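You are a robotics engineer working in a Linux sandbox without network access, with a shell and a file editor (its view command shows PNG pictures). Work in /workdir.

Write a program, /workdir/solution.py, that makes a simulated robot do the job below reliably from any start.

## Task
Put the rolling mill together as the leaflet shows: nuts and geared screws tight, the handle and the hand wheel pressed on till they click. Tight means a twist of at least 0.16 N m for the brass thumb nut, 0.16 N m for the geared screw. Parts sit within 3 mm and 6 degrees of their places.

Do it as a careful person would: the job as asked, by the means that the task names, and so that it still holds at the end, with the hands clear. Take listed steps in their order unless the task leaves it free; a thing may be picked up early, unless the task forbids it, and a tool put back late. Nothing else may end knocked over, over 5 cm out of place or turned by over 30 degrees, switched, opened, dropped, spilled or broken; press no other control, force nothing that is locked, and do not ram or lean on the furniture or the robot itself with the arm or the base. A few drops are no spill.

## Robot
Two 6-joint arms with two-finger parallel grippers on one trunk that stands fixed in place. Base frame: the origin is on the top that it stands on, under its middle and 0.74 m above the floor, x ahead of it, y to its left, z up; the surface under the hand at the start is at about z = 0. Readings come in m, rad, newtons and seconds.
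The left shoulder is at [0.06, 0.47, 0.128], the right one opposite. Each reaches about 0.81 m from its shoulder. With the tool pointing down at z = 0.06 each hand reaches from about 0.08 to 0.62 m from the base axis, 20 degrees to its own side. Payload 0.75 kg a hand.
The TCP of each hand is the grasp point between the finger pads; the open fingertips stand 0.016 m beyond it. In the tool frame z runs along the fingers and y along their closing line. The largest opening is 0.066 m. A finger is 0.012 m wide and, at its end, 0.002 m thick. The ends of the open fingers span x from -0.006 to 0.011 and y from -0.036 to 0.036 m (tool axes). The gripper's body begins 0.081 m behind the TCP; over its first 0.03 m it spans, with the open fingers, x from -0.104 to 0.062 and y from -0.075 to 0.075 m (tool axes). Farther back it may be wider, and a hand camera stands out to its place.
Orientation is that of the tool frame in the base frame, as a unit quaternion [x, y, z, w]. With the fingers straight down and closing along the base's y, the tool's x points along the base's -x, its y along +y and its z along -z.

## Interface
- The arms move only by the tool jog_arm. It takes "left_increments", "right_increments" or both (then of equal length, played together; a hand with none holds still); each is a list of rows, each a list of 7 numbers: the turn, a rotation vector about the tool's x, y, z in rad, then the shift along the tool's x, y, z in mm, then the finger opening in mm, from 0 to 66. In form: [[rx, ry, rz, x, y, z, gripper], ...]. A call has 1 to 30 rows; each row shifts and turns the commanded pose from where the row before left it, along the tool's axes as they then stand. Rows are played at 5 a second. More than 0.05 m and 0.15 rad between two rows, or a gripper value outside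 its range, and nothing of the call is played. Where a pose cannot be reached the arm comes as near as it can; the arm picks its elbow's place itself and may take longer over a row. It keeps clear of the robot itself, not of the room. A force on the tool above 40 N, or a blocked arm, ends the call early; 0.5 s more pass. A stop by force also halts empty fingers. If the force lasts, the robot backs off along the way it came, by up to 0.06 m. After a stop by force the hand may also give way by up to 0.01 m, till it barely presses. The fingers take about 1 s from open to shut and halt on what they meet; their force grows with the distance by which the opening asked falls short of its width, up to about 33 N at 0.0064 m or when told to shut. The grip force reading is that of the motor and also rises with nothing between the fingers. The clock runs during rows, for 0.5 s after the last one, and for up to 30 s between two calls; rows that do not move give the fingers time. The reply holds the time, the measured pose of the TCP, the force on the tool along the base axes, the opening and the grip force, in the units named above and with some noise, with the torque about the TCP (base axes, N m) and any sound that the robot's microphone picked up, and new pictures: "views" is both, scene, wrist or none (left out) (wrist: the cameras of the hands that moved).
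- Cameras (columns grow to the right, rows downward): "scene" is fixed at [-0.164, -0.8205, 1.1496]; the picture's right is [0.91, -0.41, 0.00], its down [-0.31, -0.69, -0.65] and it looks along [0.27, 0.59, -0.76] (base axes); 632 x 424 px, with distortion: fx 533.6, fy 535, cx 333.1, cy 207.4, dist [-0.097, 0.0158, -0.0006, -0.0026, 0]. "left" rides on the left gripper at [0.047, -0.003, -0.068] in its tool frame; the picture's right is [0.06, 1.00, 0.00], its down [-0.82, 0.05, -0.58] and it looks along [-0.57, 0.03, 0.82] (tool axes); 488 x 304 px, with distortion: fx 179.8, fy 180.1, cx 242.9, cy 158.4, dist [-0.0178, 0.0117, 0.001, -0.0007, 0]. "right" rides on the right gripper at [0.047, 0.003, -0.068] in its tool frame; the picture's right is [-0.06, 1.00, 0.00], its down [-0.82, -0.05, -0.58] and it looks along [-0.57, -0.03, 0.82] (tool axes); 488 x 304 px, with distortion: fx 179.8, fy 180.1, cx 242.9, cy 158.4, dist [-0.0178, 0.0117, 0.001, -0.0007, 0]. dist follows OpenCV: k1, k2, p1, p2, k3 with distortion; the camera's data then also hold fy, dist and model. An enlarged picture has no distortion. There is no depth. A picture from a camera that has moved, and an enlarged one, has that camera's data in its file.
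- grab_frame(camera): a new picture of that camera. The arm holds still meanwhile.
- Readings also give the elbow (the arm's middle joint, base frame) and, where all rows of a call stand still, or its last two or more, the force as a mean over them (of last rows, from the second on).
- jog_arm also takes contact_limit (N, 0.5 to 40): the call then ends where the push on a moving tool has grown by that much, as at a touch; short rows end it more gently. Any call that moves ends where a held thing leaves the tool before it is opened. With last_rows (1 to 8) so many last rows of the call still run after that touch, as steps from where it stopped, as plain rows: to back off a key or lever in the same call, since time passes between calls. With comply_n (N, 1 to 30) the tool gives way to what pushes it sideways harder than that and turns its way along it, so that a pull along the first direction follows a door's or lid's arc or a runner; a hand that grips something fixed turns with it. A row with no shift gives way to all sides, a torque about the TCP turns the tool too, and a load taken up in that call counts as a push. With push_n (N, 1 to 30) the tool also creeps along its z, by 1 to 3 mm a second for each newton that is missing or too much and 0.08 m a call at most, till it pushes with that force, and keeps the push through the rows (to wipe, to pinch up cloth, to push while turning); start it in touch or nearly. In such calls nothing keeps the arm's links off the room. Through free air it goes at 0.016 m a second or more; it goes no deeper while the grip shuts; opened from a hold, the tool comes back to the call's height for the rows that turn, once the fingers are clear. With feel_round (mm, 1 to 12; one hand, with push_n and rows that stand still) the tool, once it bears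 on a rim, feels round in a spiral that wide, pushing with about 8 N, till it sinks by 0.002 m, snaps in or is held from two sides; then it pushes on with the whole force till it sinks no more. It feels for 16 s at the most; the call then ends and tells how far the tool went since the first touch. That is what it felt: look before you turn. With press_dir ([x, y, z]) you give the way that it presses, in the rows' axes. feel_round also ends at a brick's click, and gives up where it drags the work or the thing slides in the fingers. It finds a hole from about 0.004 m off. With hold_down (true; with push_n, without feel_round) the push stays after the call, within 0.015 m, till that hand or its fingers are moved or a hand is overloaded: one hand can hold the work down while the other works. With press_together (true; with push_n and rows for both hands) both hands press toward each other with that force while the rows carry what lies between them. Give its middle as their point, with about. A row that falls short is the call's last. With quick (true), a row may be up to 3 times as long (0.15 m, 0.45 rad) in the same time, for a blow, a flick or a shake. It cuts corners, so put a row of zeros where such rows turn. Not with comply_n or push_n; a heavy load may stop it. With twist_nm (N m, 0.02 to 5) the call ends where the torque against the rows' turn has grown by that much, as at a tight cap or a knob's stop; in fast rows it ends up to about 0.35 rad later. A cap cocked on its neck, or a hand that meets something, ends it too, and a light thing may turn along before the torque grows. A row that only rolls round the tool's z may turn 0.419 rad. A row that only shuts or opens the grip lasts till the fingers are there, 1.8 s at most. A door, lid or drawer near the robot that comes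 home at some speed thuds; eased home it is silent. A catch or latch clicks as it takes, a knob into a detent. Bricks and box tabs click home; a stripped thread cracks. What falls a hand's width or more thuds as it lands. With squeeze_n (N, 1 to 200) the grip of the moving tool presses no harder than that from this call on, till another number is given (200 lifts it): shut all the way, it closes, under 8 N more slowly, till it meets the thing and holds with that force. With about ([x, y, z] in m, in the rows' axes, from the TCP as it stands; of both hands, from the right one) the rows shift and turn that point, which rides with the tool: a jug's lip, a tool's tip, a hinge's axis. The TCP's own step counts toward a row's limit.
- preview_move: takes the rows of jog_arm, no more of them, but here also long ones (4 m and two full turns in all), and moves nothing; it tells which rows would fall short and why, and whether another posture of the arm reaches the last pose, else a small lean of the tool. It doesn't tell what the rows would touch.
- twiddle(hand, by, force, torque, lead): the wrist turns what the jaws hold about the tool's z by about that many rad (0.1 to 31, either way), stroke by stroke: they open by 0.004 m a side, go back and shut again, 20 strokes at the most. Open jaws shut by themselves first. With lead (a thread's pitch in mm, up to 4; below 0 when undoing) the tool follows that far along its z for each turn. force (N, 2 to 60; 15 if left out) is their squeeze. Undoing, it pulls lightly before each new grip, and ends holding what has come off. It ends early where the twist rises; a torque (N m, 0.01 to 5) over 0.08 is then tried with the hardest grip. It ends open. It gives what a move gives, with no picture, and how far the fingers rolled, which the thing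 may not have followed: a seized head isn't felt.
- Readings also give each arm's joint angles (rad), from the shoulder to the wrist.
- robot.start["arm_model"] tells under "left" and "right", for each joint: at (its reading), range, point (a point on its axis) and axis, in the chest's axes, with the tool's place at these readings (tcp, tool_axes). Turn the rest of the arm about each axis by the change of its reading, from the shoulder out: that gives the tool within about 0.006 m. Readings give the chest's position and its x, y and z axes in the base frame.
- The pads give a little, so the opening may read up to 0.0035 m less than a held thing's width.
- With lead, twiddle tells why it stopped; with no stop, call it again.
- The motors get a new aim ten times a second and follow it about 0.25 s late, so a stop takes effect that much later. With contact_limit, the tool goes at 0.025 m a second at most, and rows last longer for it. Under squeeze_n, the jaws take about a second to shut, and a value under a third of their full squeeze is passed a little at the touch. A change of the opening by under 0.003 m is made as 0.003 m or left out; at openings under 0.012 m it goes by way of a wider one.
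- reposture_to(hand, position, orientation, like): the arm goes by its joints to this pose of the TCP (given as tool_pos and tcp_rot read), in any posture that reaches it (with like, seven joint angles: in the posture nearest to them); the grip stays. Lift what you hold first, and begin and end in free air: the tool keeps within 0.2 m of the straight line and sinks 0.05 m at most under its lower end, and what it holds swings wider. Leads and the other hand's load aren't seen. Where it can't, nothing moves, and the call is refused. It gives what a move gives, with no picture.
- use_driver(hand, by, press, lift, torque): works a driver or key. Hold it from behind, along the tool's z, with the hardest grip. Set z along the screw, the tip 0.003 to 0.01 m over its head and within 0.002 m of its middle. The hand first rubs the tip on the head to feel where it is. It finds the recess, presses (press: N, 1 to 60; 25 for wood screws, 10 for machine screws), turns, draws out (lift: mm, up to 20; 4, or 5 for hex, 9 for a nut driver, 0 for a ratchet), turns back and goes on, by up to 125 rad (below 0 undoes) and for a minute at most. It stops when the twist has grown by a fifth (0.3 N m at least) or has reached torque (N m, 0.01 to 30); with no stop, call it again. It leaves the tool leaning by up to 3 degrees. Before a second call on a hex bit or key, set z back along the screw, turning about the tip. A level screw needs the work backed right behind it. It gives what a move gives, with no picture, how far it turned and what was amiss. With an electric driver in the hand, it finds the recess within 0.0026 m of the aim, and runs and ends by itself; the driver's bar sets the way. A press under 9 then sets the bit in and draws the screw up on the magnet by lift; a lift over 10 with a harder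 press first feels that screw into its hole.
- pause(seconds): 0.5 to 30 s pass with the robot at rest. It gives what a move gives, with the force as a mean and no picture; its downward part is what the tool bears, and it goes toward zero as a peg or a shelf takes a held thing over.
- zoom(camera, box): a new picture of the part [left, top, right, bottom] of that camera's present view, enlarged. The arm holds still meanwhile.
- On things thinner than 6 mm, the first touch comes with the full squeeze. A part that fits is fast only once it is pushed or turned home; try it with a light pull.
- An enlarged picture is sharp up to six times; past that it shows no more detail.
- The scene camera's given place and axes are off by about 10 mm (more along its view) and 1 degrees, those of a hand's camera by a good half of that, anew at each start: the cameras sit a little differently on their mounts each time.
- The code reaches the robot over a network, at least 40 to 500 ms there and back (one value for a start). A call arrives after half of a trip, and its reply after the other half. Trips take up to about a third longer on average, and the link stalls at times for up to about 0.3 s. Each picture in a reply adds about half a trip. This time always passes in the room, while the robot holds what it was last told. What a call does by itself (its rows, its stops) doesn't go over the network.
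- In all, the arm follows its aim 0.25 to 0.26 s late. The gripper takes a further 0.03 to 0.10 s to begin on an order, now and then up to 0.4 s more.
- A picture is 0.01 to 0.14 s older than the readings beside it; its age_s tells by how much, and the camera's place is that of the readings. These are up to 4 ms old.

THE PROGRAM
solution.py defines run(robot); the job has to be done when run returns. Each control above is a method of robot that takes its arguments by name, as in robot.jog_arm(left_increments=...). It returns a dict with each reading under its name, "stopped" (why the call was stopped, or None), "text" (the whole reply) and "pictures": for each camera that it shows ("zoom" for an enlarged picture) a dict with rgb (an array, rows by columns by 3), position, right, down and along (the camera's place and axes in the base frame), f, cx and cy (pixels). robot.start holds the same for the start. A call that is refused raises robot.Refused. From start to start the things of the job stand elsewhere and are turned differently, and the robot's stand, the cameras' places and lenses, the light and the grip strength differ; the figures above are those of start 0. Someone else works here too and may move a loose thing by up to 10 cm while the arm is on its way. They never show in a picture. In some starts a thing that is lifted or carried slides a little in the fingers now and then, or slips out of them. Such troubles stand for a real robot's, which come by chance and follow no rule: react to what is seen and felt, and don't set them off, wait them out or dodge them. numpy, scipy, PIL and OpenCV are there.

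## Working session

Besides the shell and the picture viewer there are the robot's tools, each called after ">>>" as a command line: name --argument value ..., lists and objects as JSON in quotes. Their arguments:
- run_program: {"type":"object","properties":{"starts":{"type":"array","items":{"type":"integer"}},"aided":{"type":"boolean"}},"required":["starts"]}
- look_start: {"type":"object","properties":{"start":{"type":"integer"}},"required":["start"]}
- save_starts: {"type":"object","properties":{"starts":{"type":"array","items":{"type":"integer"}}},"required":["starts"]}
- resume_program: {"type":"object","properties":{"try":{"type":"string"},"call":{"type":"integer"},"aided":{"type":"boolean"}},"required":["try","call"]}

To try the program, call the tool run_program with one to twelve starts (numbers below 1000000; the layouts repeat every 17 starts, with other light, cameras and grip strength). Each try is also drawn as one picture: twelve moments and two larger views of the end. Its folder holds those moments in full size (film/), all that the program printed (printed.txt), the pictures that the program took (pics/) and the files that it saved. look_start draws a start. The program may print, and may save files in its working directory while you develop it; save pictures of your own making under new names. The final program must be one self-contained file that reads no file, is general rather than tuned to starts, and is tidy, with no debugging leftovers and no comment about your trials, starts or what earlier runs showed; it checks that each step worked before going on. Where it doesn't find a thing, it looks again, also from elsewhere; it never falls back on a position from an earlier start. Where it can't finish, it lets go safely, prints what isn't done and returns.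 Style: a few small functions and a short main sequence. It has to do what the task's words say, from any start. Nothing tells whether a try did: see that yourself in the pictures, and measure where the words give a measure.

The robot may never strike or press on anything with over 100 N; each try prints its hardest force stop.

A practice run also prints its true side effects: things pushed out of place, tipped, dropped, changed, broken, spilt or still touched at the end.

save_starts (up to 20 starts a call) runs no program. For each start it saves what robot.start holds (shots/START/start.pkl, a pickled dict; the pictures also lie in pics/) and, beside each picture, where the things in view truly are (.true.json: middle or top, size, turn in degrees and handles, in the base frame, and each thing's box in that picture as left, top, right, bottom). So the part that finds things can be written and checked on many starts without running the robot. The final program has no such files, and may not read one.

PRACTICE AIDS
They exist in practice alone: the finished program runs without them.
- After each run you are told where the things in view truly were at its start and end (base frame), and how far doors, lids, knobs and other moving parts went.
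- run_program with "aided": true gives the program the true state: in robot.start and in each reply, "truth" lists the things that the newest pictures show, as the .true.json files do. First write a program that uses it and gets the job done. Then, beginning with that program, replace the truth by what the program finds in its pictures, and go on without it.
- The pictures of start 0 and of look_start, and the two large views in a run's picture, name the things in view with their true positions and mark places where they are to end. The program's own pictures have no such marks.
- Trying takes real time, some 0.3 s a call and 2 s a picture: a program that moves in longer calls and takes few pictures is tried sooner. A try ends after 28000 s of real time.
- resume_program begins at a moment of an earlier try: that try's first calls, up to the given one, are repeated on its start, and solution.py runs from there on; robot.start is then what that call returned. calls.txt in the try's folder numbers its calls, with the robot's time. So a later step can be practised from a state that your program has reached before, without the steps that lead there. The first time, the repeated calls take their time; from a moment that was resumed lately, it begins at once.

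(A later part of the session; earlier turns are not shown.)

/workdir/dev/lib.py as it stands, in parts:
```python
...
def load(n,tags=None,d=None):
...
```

```bash
cd /workdir; for s in 0 4 7; do echo "== $s"; grep -h -e ' fine ' -e PLAN -e down -e felt -e lower -e confirm runs/016_start$s/out.txt | sed -e 's/^\[[^]]*\] *//' | cut -c1-75 | awk '/PLAN/{printf "\n"} {printf "%s; ", $0}' | tr -s ' '; done; python3 -c "
import json;print([ (t['name'],t['size']) for t in json.load(open('/workdir/shots/0/pics/000_scene.true.json'))['things']])"
```

```text
== 0

PLAN short bearing [148. 169. 11.] left 0.7 w 29.2 tilt 7 8 drop 14.0 dire; fine [ 0.24 0.1 86.42] 0.17; down [-0.31 0.05 75.09] entry 83.5 [-0.2 -0.8 0.5]; lower [-0.72 -0.1 16.59] to 14.0 [ 0.9 -1.6 -4.1]; lower [-0.63 -0.06 16.65] to 14.0 [0.4 0.4 2.1]; lower [-0.52 -0.08 16.65] to 14.0 [-3.1 6.1 5.1]; confirm True 0.76 [-0.84 -0.3 -0.59] 0.2; 
PLAN short bearing [184. 520. 11.] left 0.7 w 44 tilt 0 0 drop 0.0 [110. ; set down [-1.2 1.1 -0.5 -0.1 0.1 -0.2] [ 0.2 3. 15.8]; 
PLAN short bearing [110. 60. 11.] left 0.4 w 29.2 tilt 8 7 drop 14.0 dire; fine [ 0.11 0.55 86.54] 0.37; fine [ 0.53 -0.36 86.34] 0.27; fine [-0.75 -0.1 78.87] 0.36; fine [-0.87 0.08 79.84] 0.3; down [-0.75 -0.46 80.51] entry 83.5 [ 3.4 -5.9 -0.7]; felt [ 0.29 0.8 13.72] [0.3 0.6 0.2]; confirm True 0.91 [-0.54 1.43 -2.52] 1.2; 
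PLAN plain roller [380. 306. 32.] left 0.5 w 32 tilt 8 7 drop 0.0 direct; fine [-0.23 1.07 18.89] 0.26; fine [-0.45 0.88 18.03] 0.22; fine [-1.03 -0.69 18.72] 0.43; fine [ 0.33 0.06 20.48] 0.25; down [ 2.07 0.36 12.81] entry 17 [-1.7 0.8 -1.9]; lower [-0.5 -0.28 9.61] to 0.0 [-3.1 5. -6.6]; lower [0.74 1.41 5.37] to 0.0 [ 0.7 -0.9 2.6]; lower [0.43 1.36 5.34] to 0.0 [ 1. -1.2 2. ]; fine [ 1.12 0.41 28.36] 1.05; fine [ 0.43 0.09 19. ] 0.12; down [ 0.09 1.58 11.58] entry 17 [ 0.2 0. -4.5]; lower [ 0.7 -0.75 0.37] to 0.0 [ 1.5 -2.4 2.6]; confirm True 0.7 [ 0.48 -0.28 -0.83] 0.5; 
PLAN tall bearing [405. 108. 17.] left 0.6 w 29.2 tilt 8 8 drop 0.0 direct; fine [ 0.54 -0.86 63.51] 0.07; fine [-0.64 -1.13 63.7 ] 0.42; fine [-0.59 0.13 63.79] 0.2; fine [ 0.41 0.66 64. ] 0.13; down [ 0.38 0.7 58.18] entry 61.5 [ 0.4 0. 12.8]; lower [ 0.24 -0.08 -1.03] to 0.0 [1. 2.3 0.4]; confirm True 0.93 [ 0.53 0.27 -1.24] 0.4; 
PLAN tall bearing [423. -38. 17.] left 1.0 w 44 tilt 15 15 drop 0.0 [110. ; == 4

PLAN short bearing [187. 4. 11.] left 0.6 w 29.2 tilt 8 8 drop 14.0 dire; fine [-0.17 -0.74 87.36] 0.48; fine [-0.66 -0.14 85.05] 0.1; fine [-0.21 -0.12 85.66] 0.19; down [-0.73 -0.16 76.02] entry 83.5 [ 0.8 -1.2 -0.3]; lower [-0.19 1.29 15.63] to 14.0 [-0.5 1.5 -1.8]; lower [ 0.42 1.3 15.47] to 14.0 [ 4. -5.2 3. ]; confirm True 0.88 [ 0.01 -0.42 1.75] 1.3; 
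PLAN short bearing [436. -23. 11.] left 1.6 w 29.2 tilt 15 15 drop 0.0 [15; set down [ 0. -0.7 -0.8 -0.4 -0.1 -0.1] [-0.8 3.4 4.7]; 
PLAN short bearing [155. -60. 11.] right 0.6 w 29.2 tilt 15 15 drop 14.0 d; fine [ 0.36 0.36 84.96] 0.2; fine [ 0.62 -1.05 84.89] 0.58; fine [ 0.47 -0.95 84.99] 0.53; fine [-0.53 1.66 84.81] 0.35; down [-0.79 0.91 80.83] entry 83.5 [-1. -0.1 9. ]; felt [-1.1 0.67 7.15] [ 0.3 -4. 1.5]; confirm True 0.99 [-0.52 0.15 -0.35] 0.7; 
PLAN plain roller [382. 252. 32.] left 0.6 w 32 tilt 0 0 drop 0.0 direct; fine [-0.34 0.16 18.9 ] 0.17; down [ 1.43 -0.02 12.57] entry 17 [-0.1 -0.3 0.1]; lower [-0.27 0.59 7.82] to 0.0 [-3.2 5.3 -4.6]; lower [0.06 0.57 7.82] to 0.0 [-1.7 4.3 -3.7]; lower [0.01 0.55 7.72] to 0.0 [-1. 1.8 -2.6]; fine [ 0.7 0.39 24.6 ] 0.35; fine [ 0.85 0.17 21.2 ] 0.19; fine [ 0.5 0.68 19.35] 0.53; fine [-0.23 0.23 16.52] 0.3; down [-0.74 0.06 13.48] entry 17 [ 2.9 -5.5 -0.2]; lower [ 0.47 -0.17 10.7 ] to 0.0 [-3.2 5.6 -4.5]; lower [ 0.8 0.14 10.5 ] to 0.0 [-2.2 4.2 -4.5]; lower [ 1.07 -0.01 10.23] to 0.0 [-2.6 5.5 -4.1]; fine [-4.35 0.42 4.81] 2.29; fine [-4.27 0.54 4.49] 1.93; fine [-4.13 0.86 5.29] 1.81; fine [-4.17 1.29 6.43] 1.76; down [-4.33 1.87 3.84] entry 17 [ 0.5 -1.4 -3.4]; lower [-4.16 0.93 1.03] to 0.0 [-1.2 1.6 0.4]; confirm True 0.63 [1.64 0.92 0.2 ] 0.1; 
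PLAN tall bearing [105. 26. 17.] left 0.9 w 29.2 tilt 0 0 drop 0.0 direct; fine [-0.41 -1.32 58.9 ] 0.89; fine [-0.8 -0.47 59.92] 0.71; fine [ 0.73 -0.48 67.11] 0.42; fine [ 0.6 0.68 67.4 ] 0.52; down [-0.77 0.12 57.84] entry 61.5 [ 0.3 -0.9 -1.6]; lower [0.07 0.02 1.24] to 0.0 [ 0.7 -1. -0.7]; confirm True 0.98 [ 0.2 0.29 -0.39] 0.2; 
PLAN tall bearing [522. 282. 18.] left 3.6 w 29.2 tilt 30 30 drop 0.0 dire; == 7

PLAN short bearing [107. 131. 11.] left 0.6 w 29.2 tilt 8 8 drop 14.0 dire; fine [ 0.11 0.37 86.3 ] 0.24; down [-0.18 0.38 75.14] entry 83.5 [ 0.4 -1.2 0.2]; lower [ 0.31 1.22 14.96] to 14.0 [0.2 0.8 3.9]; confirm True 0.94 [-0.37 -0.31 1.36] 1.6; 
PLAN short bearing [517. 322. 11.] left 0.5 w 29.2 tilt 7 7 drop 14.0 dire; fine [ 0.16 -0.07 84.81] 0.25; down [ 0.11 -0.23 71.42] entry 83.5 [ 5. -8.2 -0.8]; lower [ 0.43 -0.2 17.46] to 14.0 [-0.3 -1. -0.7]; lower [ 0.64 -0.31 17.05] to 14.0 [-0.2 1. 0.7]; lower [ 0.1 -0.44 16.9 ] to 14.0 [-1.8 2. 0.3]; confirm True 0.82 [ 0.37 -0.71 -0.16] 1.0; 
PLAN plain roller [379. 289. 32.] left 0.5 w 32 tilt 8 7 drop 0.0 direct; fine [-0.33 -0.08 19.37] 0.23; down [-0.06 -1.07 7.67] entry 17 [ 0.5 -0.5 -4.4]; lower [ 0.19 -0.43 0.54] to 0.0 [-1.2 0.6 -0.7]; confirm True 0.73 [-0.56 -0.32 0.42] 1.2; 
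PLAN tall bearing [451. 103. 17.] left 1.0 w 29.2 tilt 0 0 drop 0.0 direct; fine [-0.67 -0.91 60.95] 0.6; fine [-0.93 -0.81 61.46] 0.56; fine [-0.23 0.77 63.26] 0.28; fine [-0.24 0.25 63.95] 0.25; down [-0.62 -0.52 55.01] entry 61.5 [ 1.7 -0.9 -0.9]; lower [-0.04 -0.4 0.97] to 0.0 [-0.1 -0.6 -1.2]; confirm True 0.91 [-1.07 -0.66 -0.25] 0.6; 
PLAN tall bearing [167. -24. 18.] left 0.7 w 29.2 tilt 8 7 drop 0.0 direct; [('mill frame', [0.19, 0.11, 0.146]), ('short bronze bearing', [0.029, 0.044, 0.022]), ('tall bronze bearing', [0.029, 0.044, 0.035]), ('black pressure block', [0.029, 0.044, 0.018]), ('short bronze bearing', [0.029, 0.044, 0.022]), ('tall bronze bearing', [0.029, 0.044, 0.035]), ('black pressure block', [0.029, 0.044, 0.018]), ('plain roller', [0.032, 0.032, 0.167]), ('grooved roller', [0.032, 0.032, 0.141]), ('gear guard', [0.019, 0.08, 0.097]), ('feed table', [0.054, 0.044, 0.066]), ('red bridge', [0.124, 0.074, 0.042]), ('mill washer', [0.018, 0.017, 0.002]), ('mill washer', [0.018, 0.017, 0.002]), ('brass gear', [0.047, 0.047, 0.03]), ('brass thumb nut', [0.023, 0.022, 0.014])]
```

```bash
cd /workdir; wc -l dev/*.py; cat dev/mk.sh
```

```text
   163 dev/arm.py
    20 dev/cal1.py
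    25 dev/cal2.py
    98 dev/calib.py
    28 dev/devlib.py
    14 dev/dry.py
    14 dev/e1.py
    17 dev/e2.py
    33 dev/e3.py
    28 dev/e4.py
    21 dev/e5.py
    40 dev/e6.py
    81 dev/e7.py
    68 dev/explore_lib.py
    19 dev/fr1.py
    47 dev/geom.py
   152 dev/grasp.py
    86 dev/harness.py
     8 dev/head.py
    31 dev/kin.py
    25 dev/kin2.py
    70 dev/kinds.py
    51 dev/kinem.py
    41 dev/lib.py
    23 dev/logger.py
    21 dev/m_blocks.py
    48 dev/m_board.py
    32 dev/m_fing.py
    23 dev/m_frame.py
    28 dev/m_han.py
    15 dev/m_leaf.py
    55 dev/m_rest.py
    45 dev/meas2.py
    56 dev/measure.py
    23 dev/mock.py
   166 dev/parts.py
   173 dev/plan.py
    13 dev/plot.py
    20 dev/sag.py
    24 dev/sag2.py
   129 dev/shape.py
    16 dev/showlog.py
    50 dev/sight.py
    32 dev/steps.py
   163 dev/survey.py
     9 dev/sv.py
    10 dev/t1.py
    10 dev/t2.py
    21 dev/t3.py
    14 dev/t4.py
    11 dev/t5.py
    23 dev/tp.py
   138 dev/view.py
   126 dev/world.py
     2 dev/x1.py
    21 dev/x2.py
  2720 total
#!/bin/bash
# mk.sh experiment.py -> solution.py with the harness
cd /workdir/dev; cat head.py geom.py kinem.py shape.py view.py parts.py kinds.py arm.py calib.py survey.py sight.py grasp.py world.py steps.py plan.py harness.py "$@" > ../solution.py
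```

```bash
cd /workdir/dev; cat head.py geom.py kinem.py shape.py view.py
```

```text
import functools
import itertools

import cv2
import numpy as np
from scipy.spatial import ConvexHull
from scipy.spatial.transform import Rotation

# ---------------------------------------------------------------- poses (4 x 4 matrices, millimetres)

X, Y, Z = np.eye(3)


def pose(at=(0, 0, 0), turn=None):
    T = np.eye(4)
    T[:3, 3] = at
    if turn is not None:
        T[:3, :3] = turn
    return T


def spin(axis, degrees):
    return pose(turn=Rotation.from_rotvec(np.radians(degrees) * np.asarray(axis, float)).as_matrix())


def shift(x=0.0, y=0.0, z=0.0):
    return pose((x, y, z))


def inv(T):
    return pose(-T[:3, :3].T @ T[:3, 3], T[:3, :3].T)


def apply(T, points):
    return np.asarray(points, float) @ T[:3, :3].T + T[:3, 3]


def nudge(step):
    """The pose of a step: a shift, then a rotation vector."""
    return pose(step[:3], cv2.Rodrigues(np.asarray(step[3:], float))[0])


def step_of(T):
    return np.r_[T[:3, 3], Rotation.from_matrix(T[:3, :3]).as_rotvec()]


def unit(v):
    v = np.asarray(v, float)
    return v / (np.linalg.norm(v, axis=-1, keepdims=True) + 1e-12)


def angle(a, b):
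    return np.degrees(np.arccos(np.clip(unit(a) @ unit(b), -1, 1)))


# ---------------------------------------------------------------- the arms' kinematics

UPPER_ARM, FOREARM, HAND = np.array([59.55, 0, 300]), 300.0, 199.8
LOW = np.array([-3.0, -1.7, 0.2, -3.0, -1.8, -2.95])
HIGH = np.array([3.0, 1.2, 2.9, 3.0, 2.15, 2.95])


def turns(axis, angles):
    """Rotation matrices about the y axis (1) or the z axis (2)."""
    R = np.zeros(np.shape(angles) + (3, 3))
    a, b = (axis + 1) % 3, (axis + 2) % 3
    R[..., axis, axis], R[..., a, a], R[..., b, b] = 1, np.cos(angles), np.cos(angles)
    R[..., b, a], R[..., a, b] = np.sin(angles), -np.sin(angles)
    return R


def shoulder(side):
    return np.array([60.0, 470.0 * side, 128.0])


def forward(q, side):
    """Tool poses and elbow places for joint angles; side is 1 for the left arm and -1 for the right."""
    q = np.moveaxis(np.asarray(q, float), -1, 0)
    upper = turns(2, -side * q[0]) @ turns(1, q[1])
    fore = upper @ turns(1, q[2])
    T = np.zeros(q.shape[1:] + (4, 4))
    T[..., :3, :3] = fore @ turns(2, -side * q[3]) @ turns(1, q[4]) @ turns(2, -side * q[5])
    elbow = shoulder(side) + upper @ UPPER_ARM
    T[..., :3, 3], T[..., 3, 3] = elbow + FOREARM * fore[..., 2] + HAND * T[..., :3, 2], 1
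    return T, elbow


def backward(T, side):
    """Joint angles for tool poses (elbow up, wrist bent down), and how far the wrist is from the shoulder."""
    w = T[..., :3, 3] - HAND * T[..., :3, 2] - shoulder(side)
    upper, kink, far = np.linalg.norm(UPPER_ARM), np.arctan2(UPPER_ARM[0], UPPER_ARM[2]), np.linalg.norm(w, axis=-1)
    bend = np.arccos(np.clip((far ** 2 - upper ** 2 - FOREARM ** 2) / (2 * upper * FOREARM), -1, 1))
    heading = np.arctan2(w[..., 1], w[..., 0])
    lean = np.arctan2(np.hypot(w[..., 0], w[..., 1]), w[..., 2]) - np.arctan2(FOREARM * np.sin(bend), upper + FOREARM * np.cos(bend))
    R = np.swapaxes(turns(2, heading) @ turns(1, lean + bend), -1, -2) @ T[..., :3, :3]
    return np.stack([-side * heading, lean - kink, bend + kink, -side * np.arctan2(R[..., 1, 2], R[..., 0, 2]),
                     np.arccos(np.clip(R[..., 2, 2], -1, 1)), -side * np.arctan2(R[..., 2, 1], -R[..., 2, 0])], -1), far


def jacobian(q, side):
    """The tool's step, in its own axes, for each radian of each joint."""
    T = forward(q + 1e-5 * np.vstack([np.zeros(6), np.eye(6)]), side)[0]
    D = inv(T[0]) @ T[1:]
    return np.c_[D[:, :3, 3], D[:, 2, 1], D[:, 0, 2], D[:, 1, 0]].T / 1e-5


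# ---------------------------------------------------------------- shapes and their edges

class Shape:
    """A thing as convex solids, which hide what lies behind them, and the edges that a picture shows."""

    def __init__(self, pitch=1.5):
        self.pitch, self.solids, self.barrels, self.stack = pitch, [], [], ((), ())
        self.points, self.tangents = np.zeros((0, 3)), np.zeros((0, 3))

    def count(self, length):
        return max(1, int(round(length / self.pitch)))

    def edge(self, points, tangents):
        self.points = np.vstack([self.points, points])
        self.tangents = np.vstack([self.tangents, np.broadcast_to(unit(tangents), points.shape)])

    def path(self, *corners):
        for a, b in zip(np.array(corners[:-1], float), np.array(corners[1:], float)):
            n = self.count(np.linalg.norm(b - a))
            self.edge(a + np.outer((np.arange(n) + 0.5) / n, b - a), b - a)

    def ring(self, centre, radius, axis=2, arc=(0, 360)):
        u, v = np.eye(3)[(axis + 1) % 3], np.eye(3)[(axis + 2) % 3]
        n = self.count(radius * np.radians(arc[1] - arc[0]))
        t = np.radians(arc[0] + (np.arange(n)[:, None] + 0.5) / n * (arc[1] - arc[0]))
        self.edge(centre + radius * (np.cos(t) * u + np.sin(t) * v), np.cos(t) * v - np.sin(t) * u)

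    def box(self, x, y, z, edges=True):
        low, high = np.sort([x, y, z], axis=1).T
        self.solids.append(np.c_[np.vstack([np.eye(3), -np.eye(3)]), np.r_[-high, low]])
        for axis in range(3 if edges else 0):
            for a, b in itertools.product((low, high), repeat=2):
                ends = np.array([low, high], float)
                ends[:, axis - 1], ends[:, axis - 2] = a[axis - 1], b[axis - 2]
                self.path(*ends)

    def rod(self, radius, span, axis=2, at=(0, 0, 0), edges=True):
        w, u, v = np.roll(np.eye(3), -axis, axis=0)
        a, b = (np.array(at) + w * s for s in sorted(span))
        t = np.arange(12)[:, None] * np.pi / 6
        sides = np.cos(t) * u + np.sin(t) * v
        self.solids.append(np.vstack([np.c_[sides, -sides @ a - 0.96 * radius], [*w, -w @ b], [*-w, w @ a]]))
        if edges:
            self.ring(a, radius, axis)
            self.ring(b, radius, axis)
            n = self.count(abs(span[1] - span[0]))
            self.barrels.append((a + np.outer((np.arange(n) + 0.5) / n, b - a), w, radius))

    def hull(self, corners):
        self.solids.append(np.unique(ConvexHull(corners).equations.round(5), axis=0))

    def skin(self):
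        """Points all over the shape's edges and round sides."""
        sides = [line[::2] + a * radius * u for line, w, radius in self.barrels for a in (-1, 1) for u in np.linalg.svd(w[None])[2][1:]]
        points = np.vstack([self.points, *sides])
        return points[np.unique(np.round(points / 3), axis=0, return_index=True)[1]]

    def bounds(self):
        return np.array([self.skin.min(0), self.skin.max(0)])

    def ball(self):
        """The middle and the radius of a ball round the shape."""
        middle = self.bounds.mean(0)
        return middle, np.linalg.norm(self.skin - middle, axis=1).max()

    def add(self, other, T):
        """Take in another shape that stands at the pose T."""
        self.solids += [planes @ inv(T) for planes in other.solids]
        self.barrels += [(apply(T, line), T[:3, :3] @ w, r) for line, w, r in other.barrels]
        self.edge(apply(T, other.points), other.tangents @ T[:3, :3].T)
        return self

    def stacked(self):
        """All planes of all solids, and the row at which each solid begins."""
        if len(self.stack[1]) != len(self.solids):
            self.stack = np.vstack(self.solids).astype(np.float32), np.cumsum([0] + [len(s) for s in self.solids[:-1]])
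        return self.stack

    def depth(self, points):
        """How far the points lie inside the shape (below zero: outside)."""
        planes, starts = self.stacked()
        return -np.maximum.reduceat(planes[:, :3] @ points.T.astype(np.float32) + planes[:, 3:], starts).min(0)

    def gap(self, other, T, most=30.0):
        """About how far another shape, standing at T, is from this one; below zero where they overlap."""
        ways = ((self, other, T), (other, self, inv(T)))
        for a, b, where in ways:
            middle = apply(where, b.ball[0])
            if np.linalg.norm(middle - np.clip(middle, *a.bounds)) > b.ball[1] + most:
                return most
        for a, b, where in ways:
            points = apply(where, b.skin)
            points = points[((points > a.bounds[0] - most - 2) & (points < a.bounds[1] + most + 2)).all(1)]
            if len(points):
                most = min(most, -float(a.depth(points).max()))
        return most

    def hides(self, points, eye):
        """Which of the points the shape hides from the eye."""
        planes, starts = self.stacked()
        near = points.astype(np.float32) @ planes[:, :3].T + planes[:, 3] + np.float32(0.08)
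        fall = near - (planes[:, :3] @ eye + planes[:, 3]).astype(np.float32)
        cross = near / np.where(np.abs(fall) < 1e-6, np.float32(1e-6), fall)
        enter = np.maximum.reduceat(np.where(fall > -1e-6, cross, np.float32(0)), starts, axis=1)
        leave = np.minimum.reduceat(np.where(fall > -1e-6, np.float32(1), cross), starts, axis=1)
        return (np.maximum(enter, 0) < np.minimum(leave, 1)).any(1)

    def drop_seams(self):
        """Forget the edges along which two solids meet flush."""
        u = unit(np.cross(self.tangents, np.where(np.abs(self.tangents[:, 2:]) > 0.9, X, Z)))
        v = np.cross(self.tangents, u)
        inside = sum(self.depth(self.points + 0.2 * (a * u + b * v)) > 0 for a in (-1, 1) for b in (-1, 1))
        self.points, self.tangents = self.points[inside % 2 == 1], self.tangents[inside % 2 == 1]

    def outline(self, eye):
        """All edge points and their directions, with the outlines of round bodies as seen from the eye."""
        points, tangents = [self.points], [self.tangents]
        for line, w, radius in self.barrels:
            out = eye - line[0] - w * ((eye - line[0]) @ w)
            c = radius / max(np.linalg.norm(out), 1e-6)
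            for side in ((-1, 1) if c < 0.9 else ()):
                points.append(line + radius * (c * unit(out) + side * np.sqrt(1 - c * c) * np.cross(w, unit(out))))
                tangents.append(np.tile(w, (len(line), 1)))
        return np.vstack(points), np.vstack(tangents)


# ---------------------------------------------------------------- pictures, and shapes fitted to them

class View:
    """A picture without distortion. Poses called `seen` lead from a thing's axes to the camera's."""

    def __init__(self, picture, arm=None):
        rgb, self.f = picture['rgb'], float(picture['f'])
        self.centre = np.array([picture['cx'], picture['cy']], float)
        if arm:
            self.arm, self.q, self.width = arm, arm.q, arm.width
        self.rgb, self.size = rgb, np.array(rgb.shape[1::-1])
        self.tone = cv2.GaussianBlur(np.sqrt(rgb.astype(np.float32) + 6) * 16, (0, 0), 0.7)
        self.maps = {}

    @staticmethod
    def any():
        """A blank picture of a hand's camera, to tell what it would show."""
        view = View(dict(rgb=np.zeros((1, 1, 3)), f=180, cx=243, cy=158))
        view.size = np.array([488, 304])
        return view

    def project(self, points):
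        return self.centre + self.f * points[..., :2] / np.maximum(points[..., 2:], 1.0)

    @property
    def camera(self):
        return forward(self.q + self.arm.errors[:6], self.arm.side)[0] @ self.arm.mount

    def blockers(self, things):
        """The fingers and these things, as (shape, seen)."""
        back = inv(self.camera)
        return [(finger_shape(self.width, edges=False), inv(self.arm.mount))] + [(thing.kind.shape, back @ thing.pose) for thing in things]

    def shows(self, points, margin=3):
        pixels = self.project(points)
        return (points[..., 2] > 10) & (pixels > margin).all(-1) & (pixels < self.size - 1 - margin).all(-1)

    def edges(self, shape, seen, others=(), most=600):
        """The shape's edge points that are in sight; others are (shape, seen) of things that may hide it."""
        eye = inv(seen)[:3, 3]
        points, tangents = shape.outline(eye)
        keep = np.flatnonzero(self.shows(apply(seen, points)))
        keep = keep[np.linspace(0, len(keep) - 1, min(len(keep), 2 * most)).astype(int)]
        keep = keep[np.abs((unit(points[keep] - eye) * tangents[keep]).sum(1)) < 0.985]
        for other, where in [(shape, seen), *others]:
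            if len(keep) and other.solids:
                keep = keep[~other.hides(apply(inv(where) @ seen, points[keep]), inv(where)[:3, 3])]
        return points[keep], tangents[keep]

    def trace(self, points, tangents, seen):
        """Pixels of edge points, and the normals of the edges in the picture."""
        pixels = self.project(apply(seen, points))
        along = unit(self.project(apply(seen, points + 0.1 * tangents)) - pixels)
        return pixels, along[:, ::-1] * [-1, 1]

    def has_colour(self, kind, seen, others=()):
        """Whether the outline of a thing is filled with the colour of its kind."""
        shape, pixels = kind.shape, self.project(apply(seen, kind.shape.skin))
        if kind.colour is None or not self.shows(apply(seen, shape.ball[0]), -20):
            return kind.colour is None
        pixels = pixels.min(0) + np.ptp(pixels, axis=0) * (np.indices((16, 16)).reshape(2, -1).T + 0.5) / 16
        rays = unit(np.c_[(pixels - self.centre) / self.f, np.ones(len(pixels))])
        keep = self.shows(2000 * rays) & shape.hides(apply(inv(seen), 2000 * rays), inv(seen)[:3, 3])
        for other, where in others:
            before = rays * (np.linalg.norm(apply(seen, shape.ball[0])) - shape.ball[1] / 2)
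            keep &= ~other.hides(apply(inv(where), before), inv(where)[:3, 3])
        if keep.sum() < 20:
            return False
        r, g, b = np.log(self.rgb[tuple(pixels[keep].astype(int).T[::-1])] + 10.0).T
        warm, red = np.percentile(r - b, 60), np.median(r - g)
        light = np.percentile(g, 35) - np.log(np.median(self.rgb[::4, ::4, 1]) + 10.0)
        return {'brass': red < 0.65 and (warm > 0.55 or np.percentile(r, 50) > 5.55), 'red': red > 0.45, 'blue': warm < -0.1,
                'black': warm < 0.35 and light < -0.05, 'steel': warm < 0.42 and light > -0.5}[kind.colour]

    def edge_maps(self, scale, floor=2.0):
        """For each of eight directions, how clearly an edge runs that way near each pixel of a smaller copy."""
        if scale not in self.maps:
            small = cv2.resize(self.tone, None, fx=1 / scale, fy=1 / scale, interpolation=cv2.INTER_AREA)
            gx, gy = cv2.Sobel(small, -1, 1, 0) / 8, cv2.Sobel(small, -1, 0, 1) / 8
            xx, yy, xy = (gx * gx).sum(2), (gy * gy).sum(2), (gx * gy).sum(2)
            power, way = xx + yy, np.arctan2(2 * xy, xx - yy) / 2
            clear = power / (power + 0.5 * cv2.blur(power, (7, 7)) + 4 * np.median(power) + floor)
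            maps = [(clear * np.cos(way - k * np.pi / 8) ** 12).astype(np.float32) for k in range(8)]
            self.maps[scale] = np.array([cv2.GaussianBlur(cv2.dilate(m, np.ones((2, 2))), (0, 0), 0.8) for m in maps])
        return self.maps[scale]

    def slide(self, points, tangents, seen, reach, scale):
        """Slide the edges over the picture by up to `reach` pixels: the best score and the pose that gives it."""
        maps, r = self.edge_maps(scale), int(np.ceil(reach / scale))
        if (scale, r) not in self.maps:
            self.maps[scale, r] = np.pad(maps, ((0, 0), (r, r), (r, r)), constant_values=0.15)
        pixels, normals = self.trace(points, tangents, seen)
        ways = np.round(np.arctan2(normals[:, 1], normals[:, 0]) * 8 / np.pi).astype(int) % 8
        cells = np.clip(np.round((pixels + 0.5) / scale).astype(int), 0, np.array(maps.shape[:0:-1]) - 1)
        windows = np.lib.stride_tricks.sliding_window_view(self.maps[scale, r], (2 * r + 1, 2 * r + 1), (1, 2))
        score = windows[ways, cells[:, 1], cells[:, 0]].mean(0)
        row, column = np.unravel_index(score.argmax(), score.shape)
        middle = apply(seen, points.mean(0))
        moved = middle + np.array([column - r, row - r, 0]) * scale * middle[2] / self.f
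        return score.max(), nudge(np.r_[0, 0, 0, np.cross(unit(middle), unit(moved))]) @ seen

    def crossings(self, pixels, normals, reach):
        """Along each normal: the places of the colour steps within reach, and their strengths."""
        s = np.arange(-reach - 2, reach + 3, dtype=np.float32)
        along = normals[:, ::-1] * [1, -1]
        profile = 0
        for t in (-1.5, 0, 1.5):
            grid = ((pixels + t * along)[:, None] + s[:, None] * normals[:, None]).astype(np.float32)
            profile = profile + cv2.remap(self.tone, grid[..., 0], grid[..., 1], cv2.INTER_LINEAR, borderMode=cv2.BORDER_REPLICATE) / 3
        rise = np.linalg.norm(profile[:, 2:] - profile[:, :-2], axis=2) / 2
        a, b, c = rise[:, :-2], rise[:, 1:-1], rise[:, 2:]
        floor = 1.0 + 2.0 * np.median(rise)
        strength = np.where((b > a) & (b >= c), b * b / (b * b + floor ** 2 + 0.1 * b.max(1, keepdims=True) ** 2), 0)
        return s[2:-2] + np.clip(0.5 * (a - c) / np.minimum(a - 2 * b + c, -1e-6), -0.5, 0.5), strength

    def fit(self, shape, seen, spread, others=(), reaches=(8, 4, 2.5), prior=None):
        """Pull the shape's edges onto the picture's. `spread` is the covariance of the prior, as a step in the
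        shape's axes. Gives the pose, the information that the picture adds and the share of edges that were met."""
        prior, stiff = seen if prior is None else prior, np.linalg.inv(spread)
        for reach in reaches:
            points, tangents = self.edges(shape, seen, others)
            if len(points) < 12:
                return seen, np.zeros((6, 6)), 0.0
            pixels, normals = self.trace(points, tangents, seen)
            places, strength = self.crossings(pixels, normals, int(np.ceil(reach)) + 1)
            for width in np.geomspace(reach * 0.6, max(reach * 0.25, 0.7), 4):
                inside = apply(seen, points)
                gaps = places - ((self.project(inside) - pixels) * normals).sum(1, keepdims=True)
                votes = strength / (1 + (gaps / width) ** 2) ** 2
                pick = np.arange(len(points)), votes.argmax(1)
                slope = np.c_[normals, -(normals * inside[:, :2]).sum(1) / inside[:, 2]] * self.f / inside[:, 2:] @ seen[:3, :3]
                J = np.c_[slope, np.cross(points, slope)]
                weights = votes[pick] * min(1, 40 / len(points)) / max(0.7, 0.15 * self.f / inside[:, 2].mean()) ** 2
                info = J.T * weights @ J
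                seen = seen @ nudge(np.linalg.solve(info + stiff, J.T * weights @ gaps[pick] - stiff @ step_of(inv(prior) @ seen)))
        return seen, info, float(np.mean((strength * (np.abs(gaps) < max(1.2, 0.3 * self.f / inside[:, 2].mean()))).max(1) > 0.35))
```

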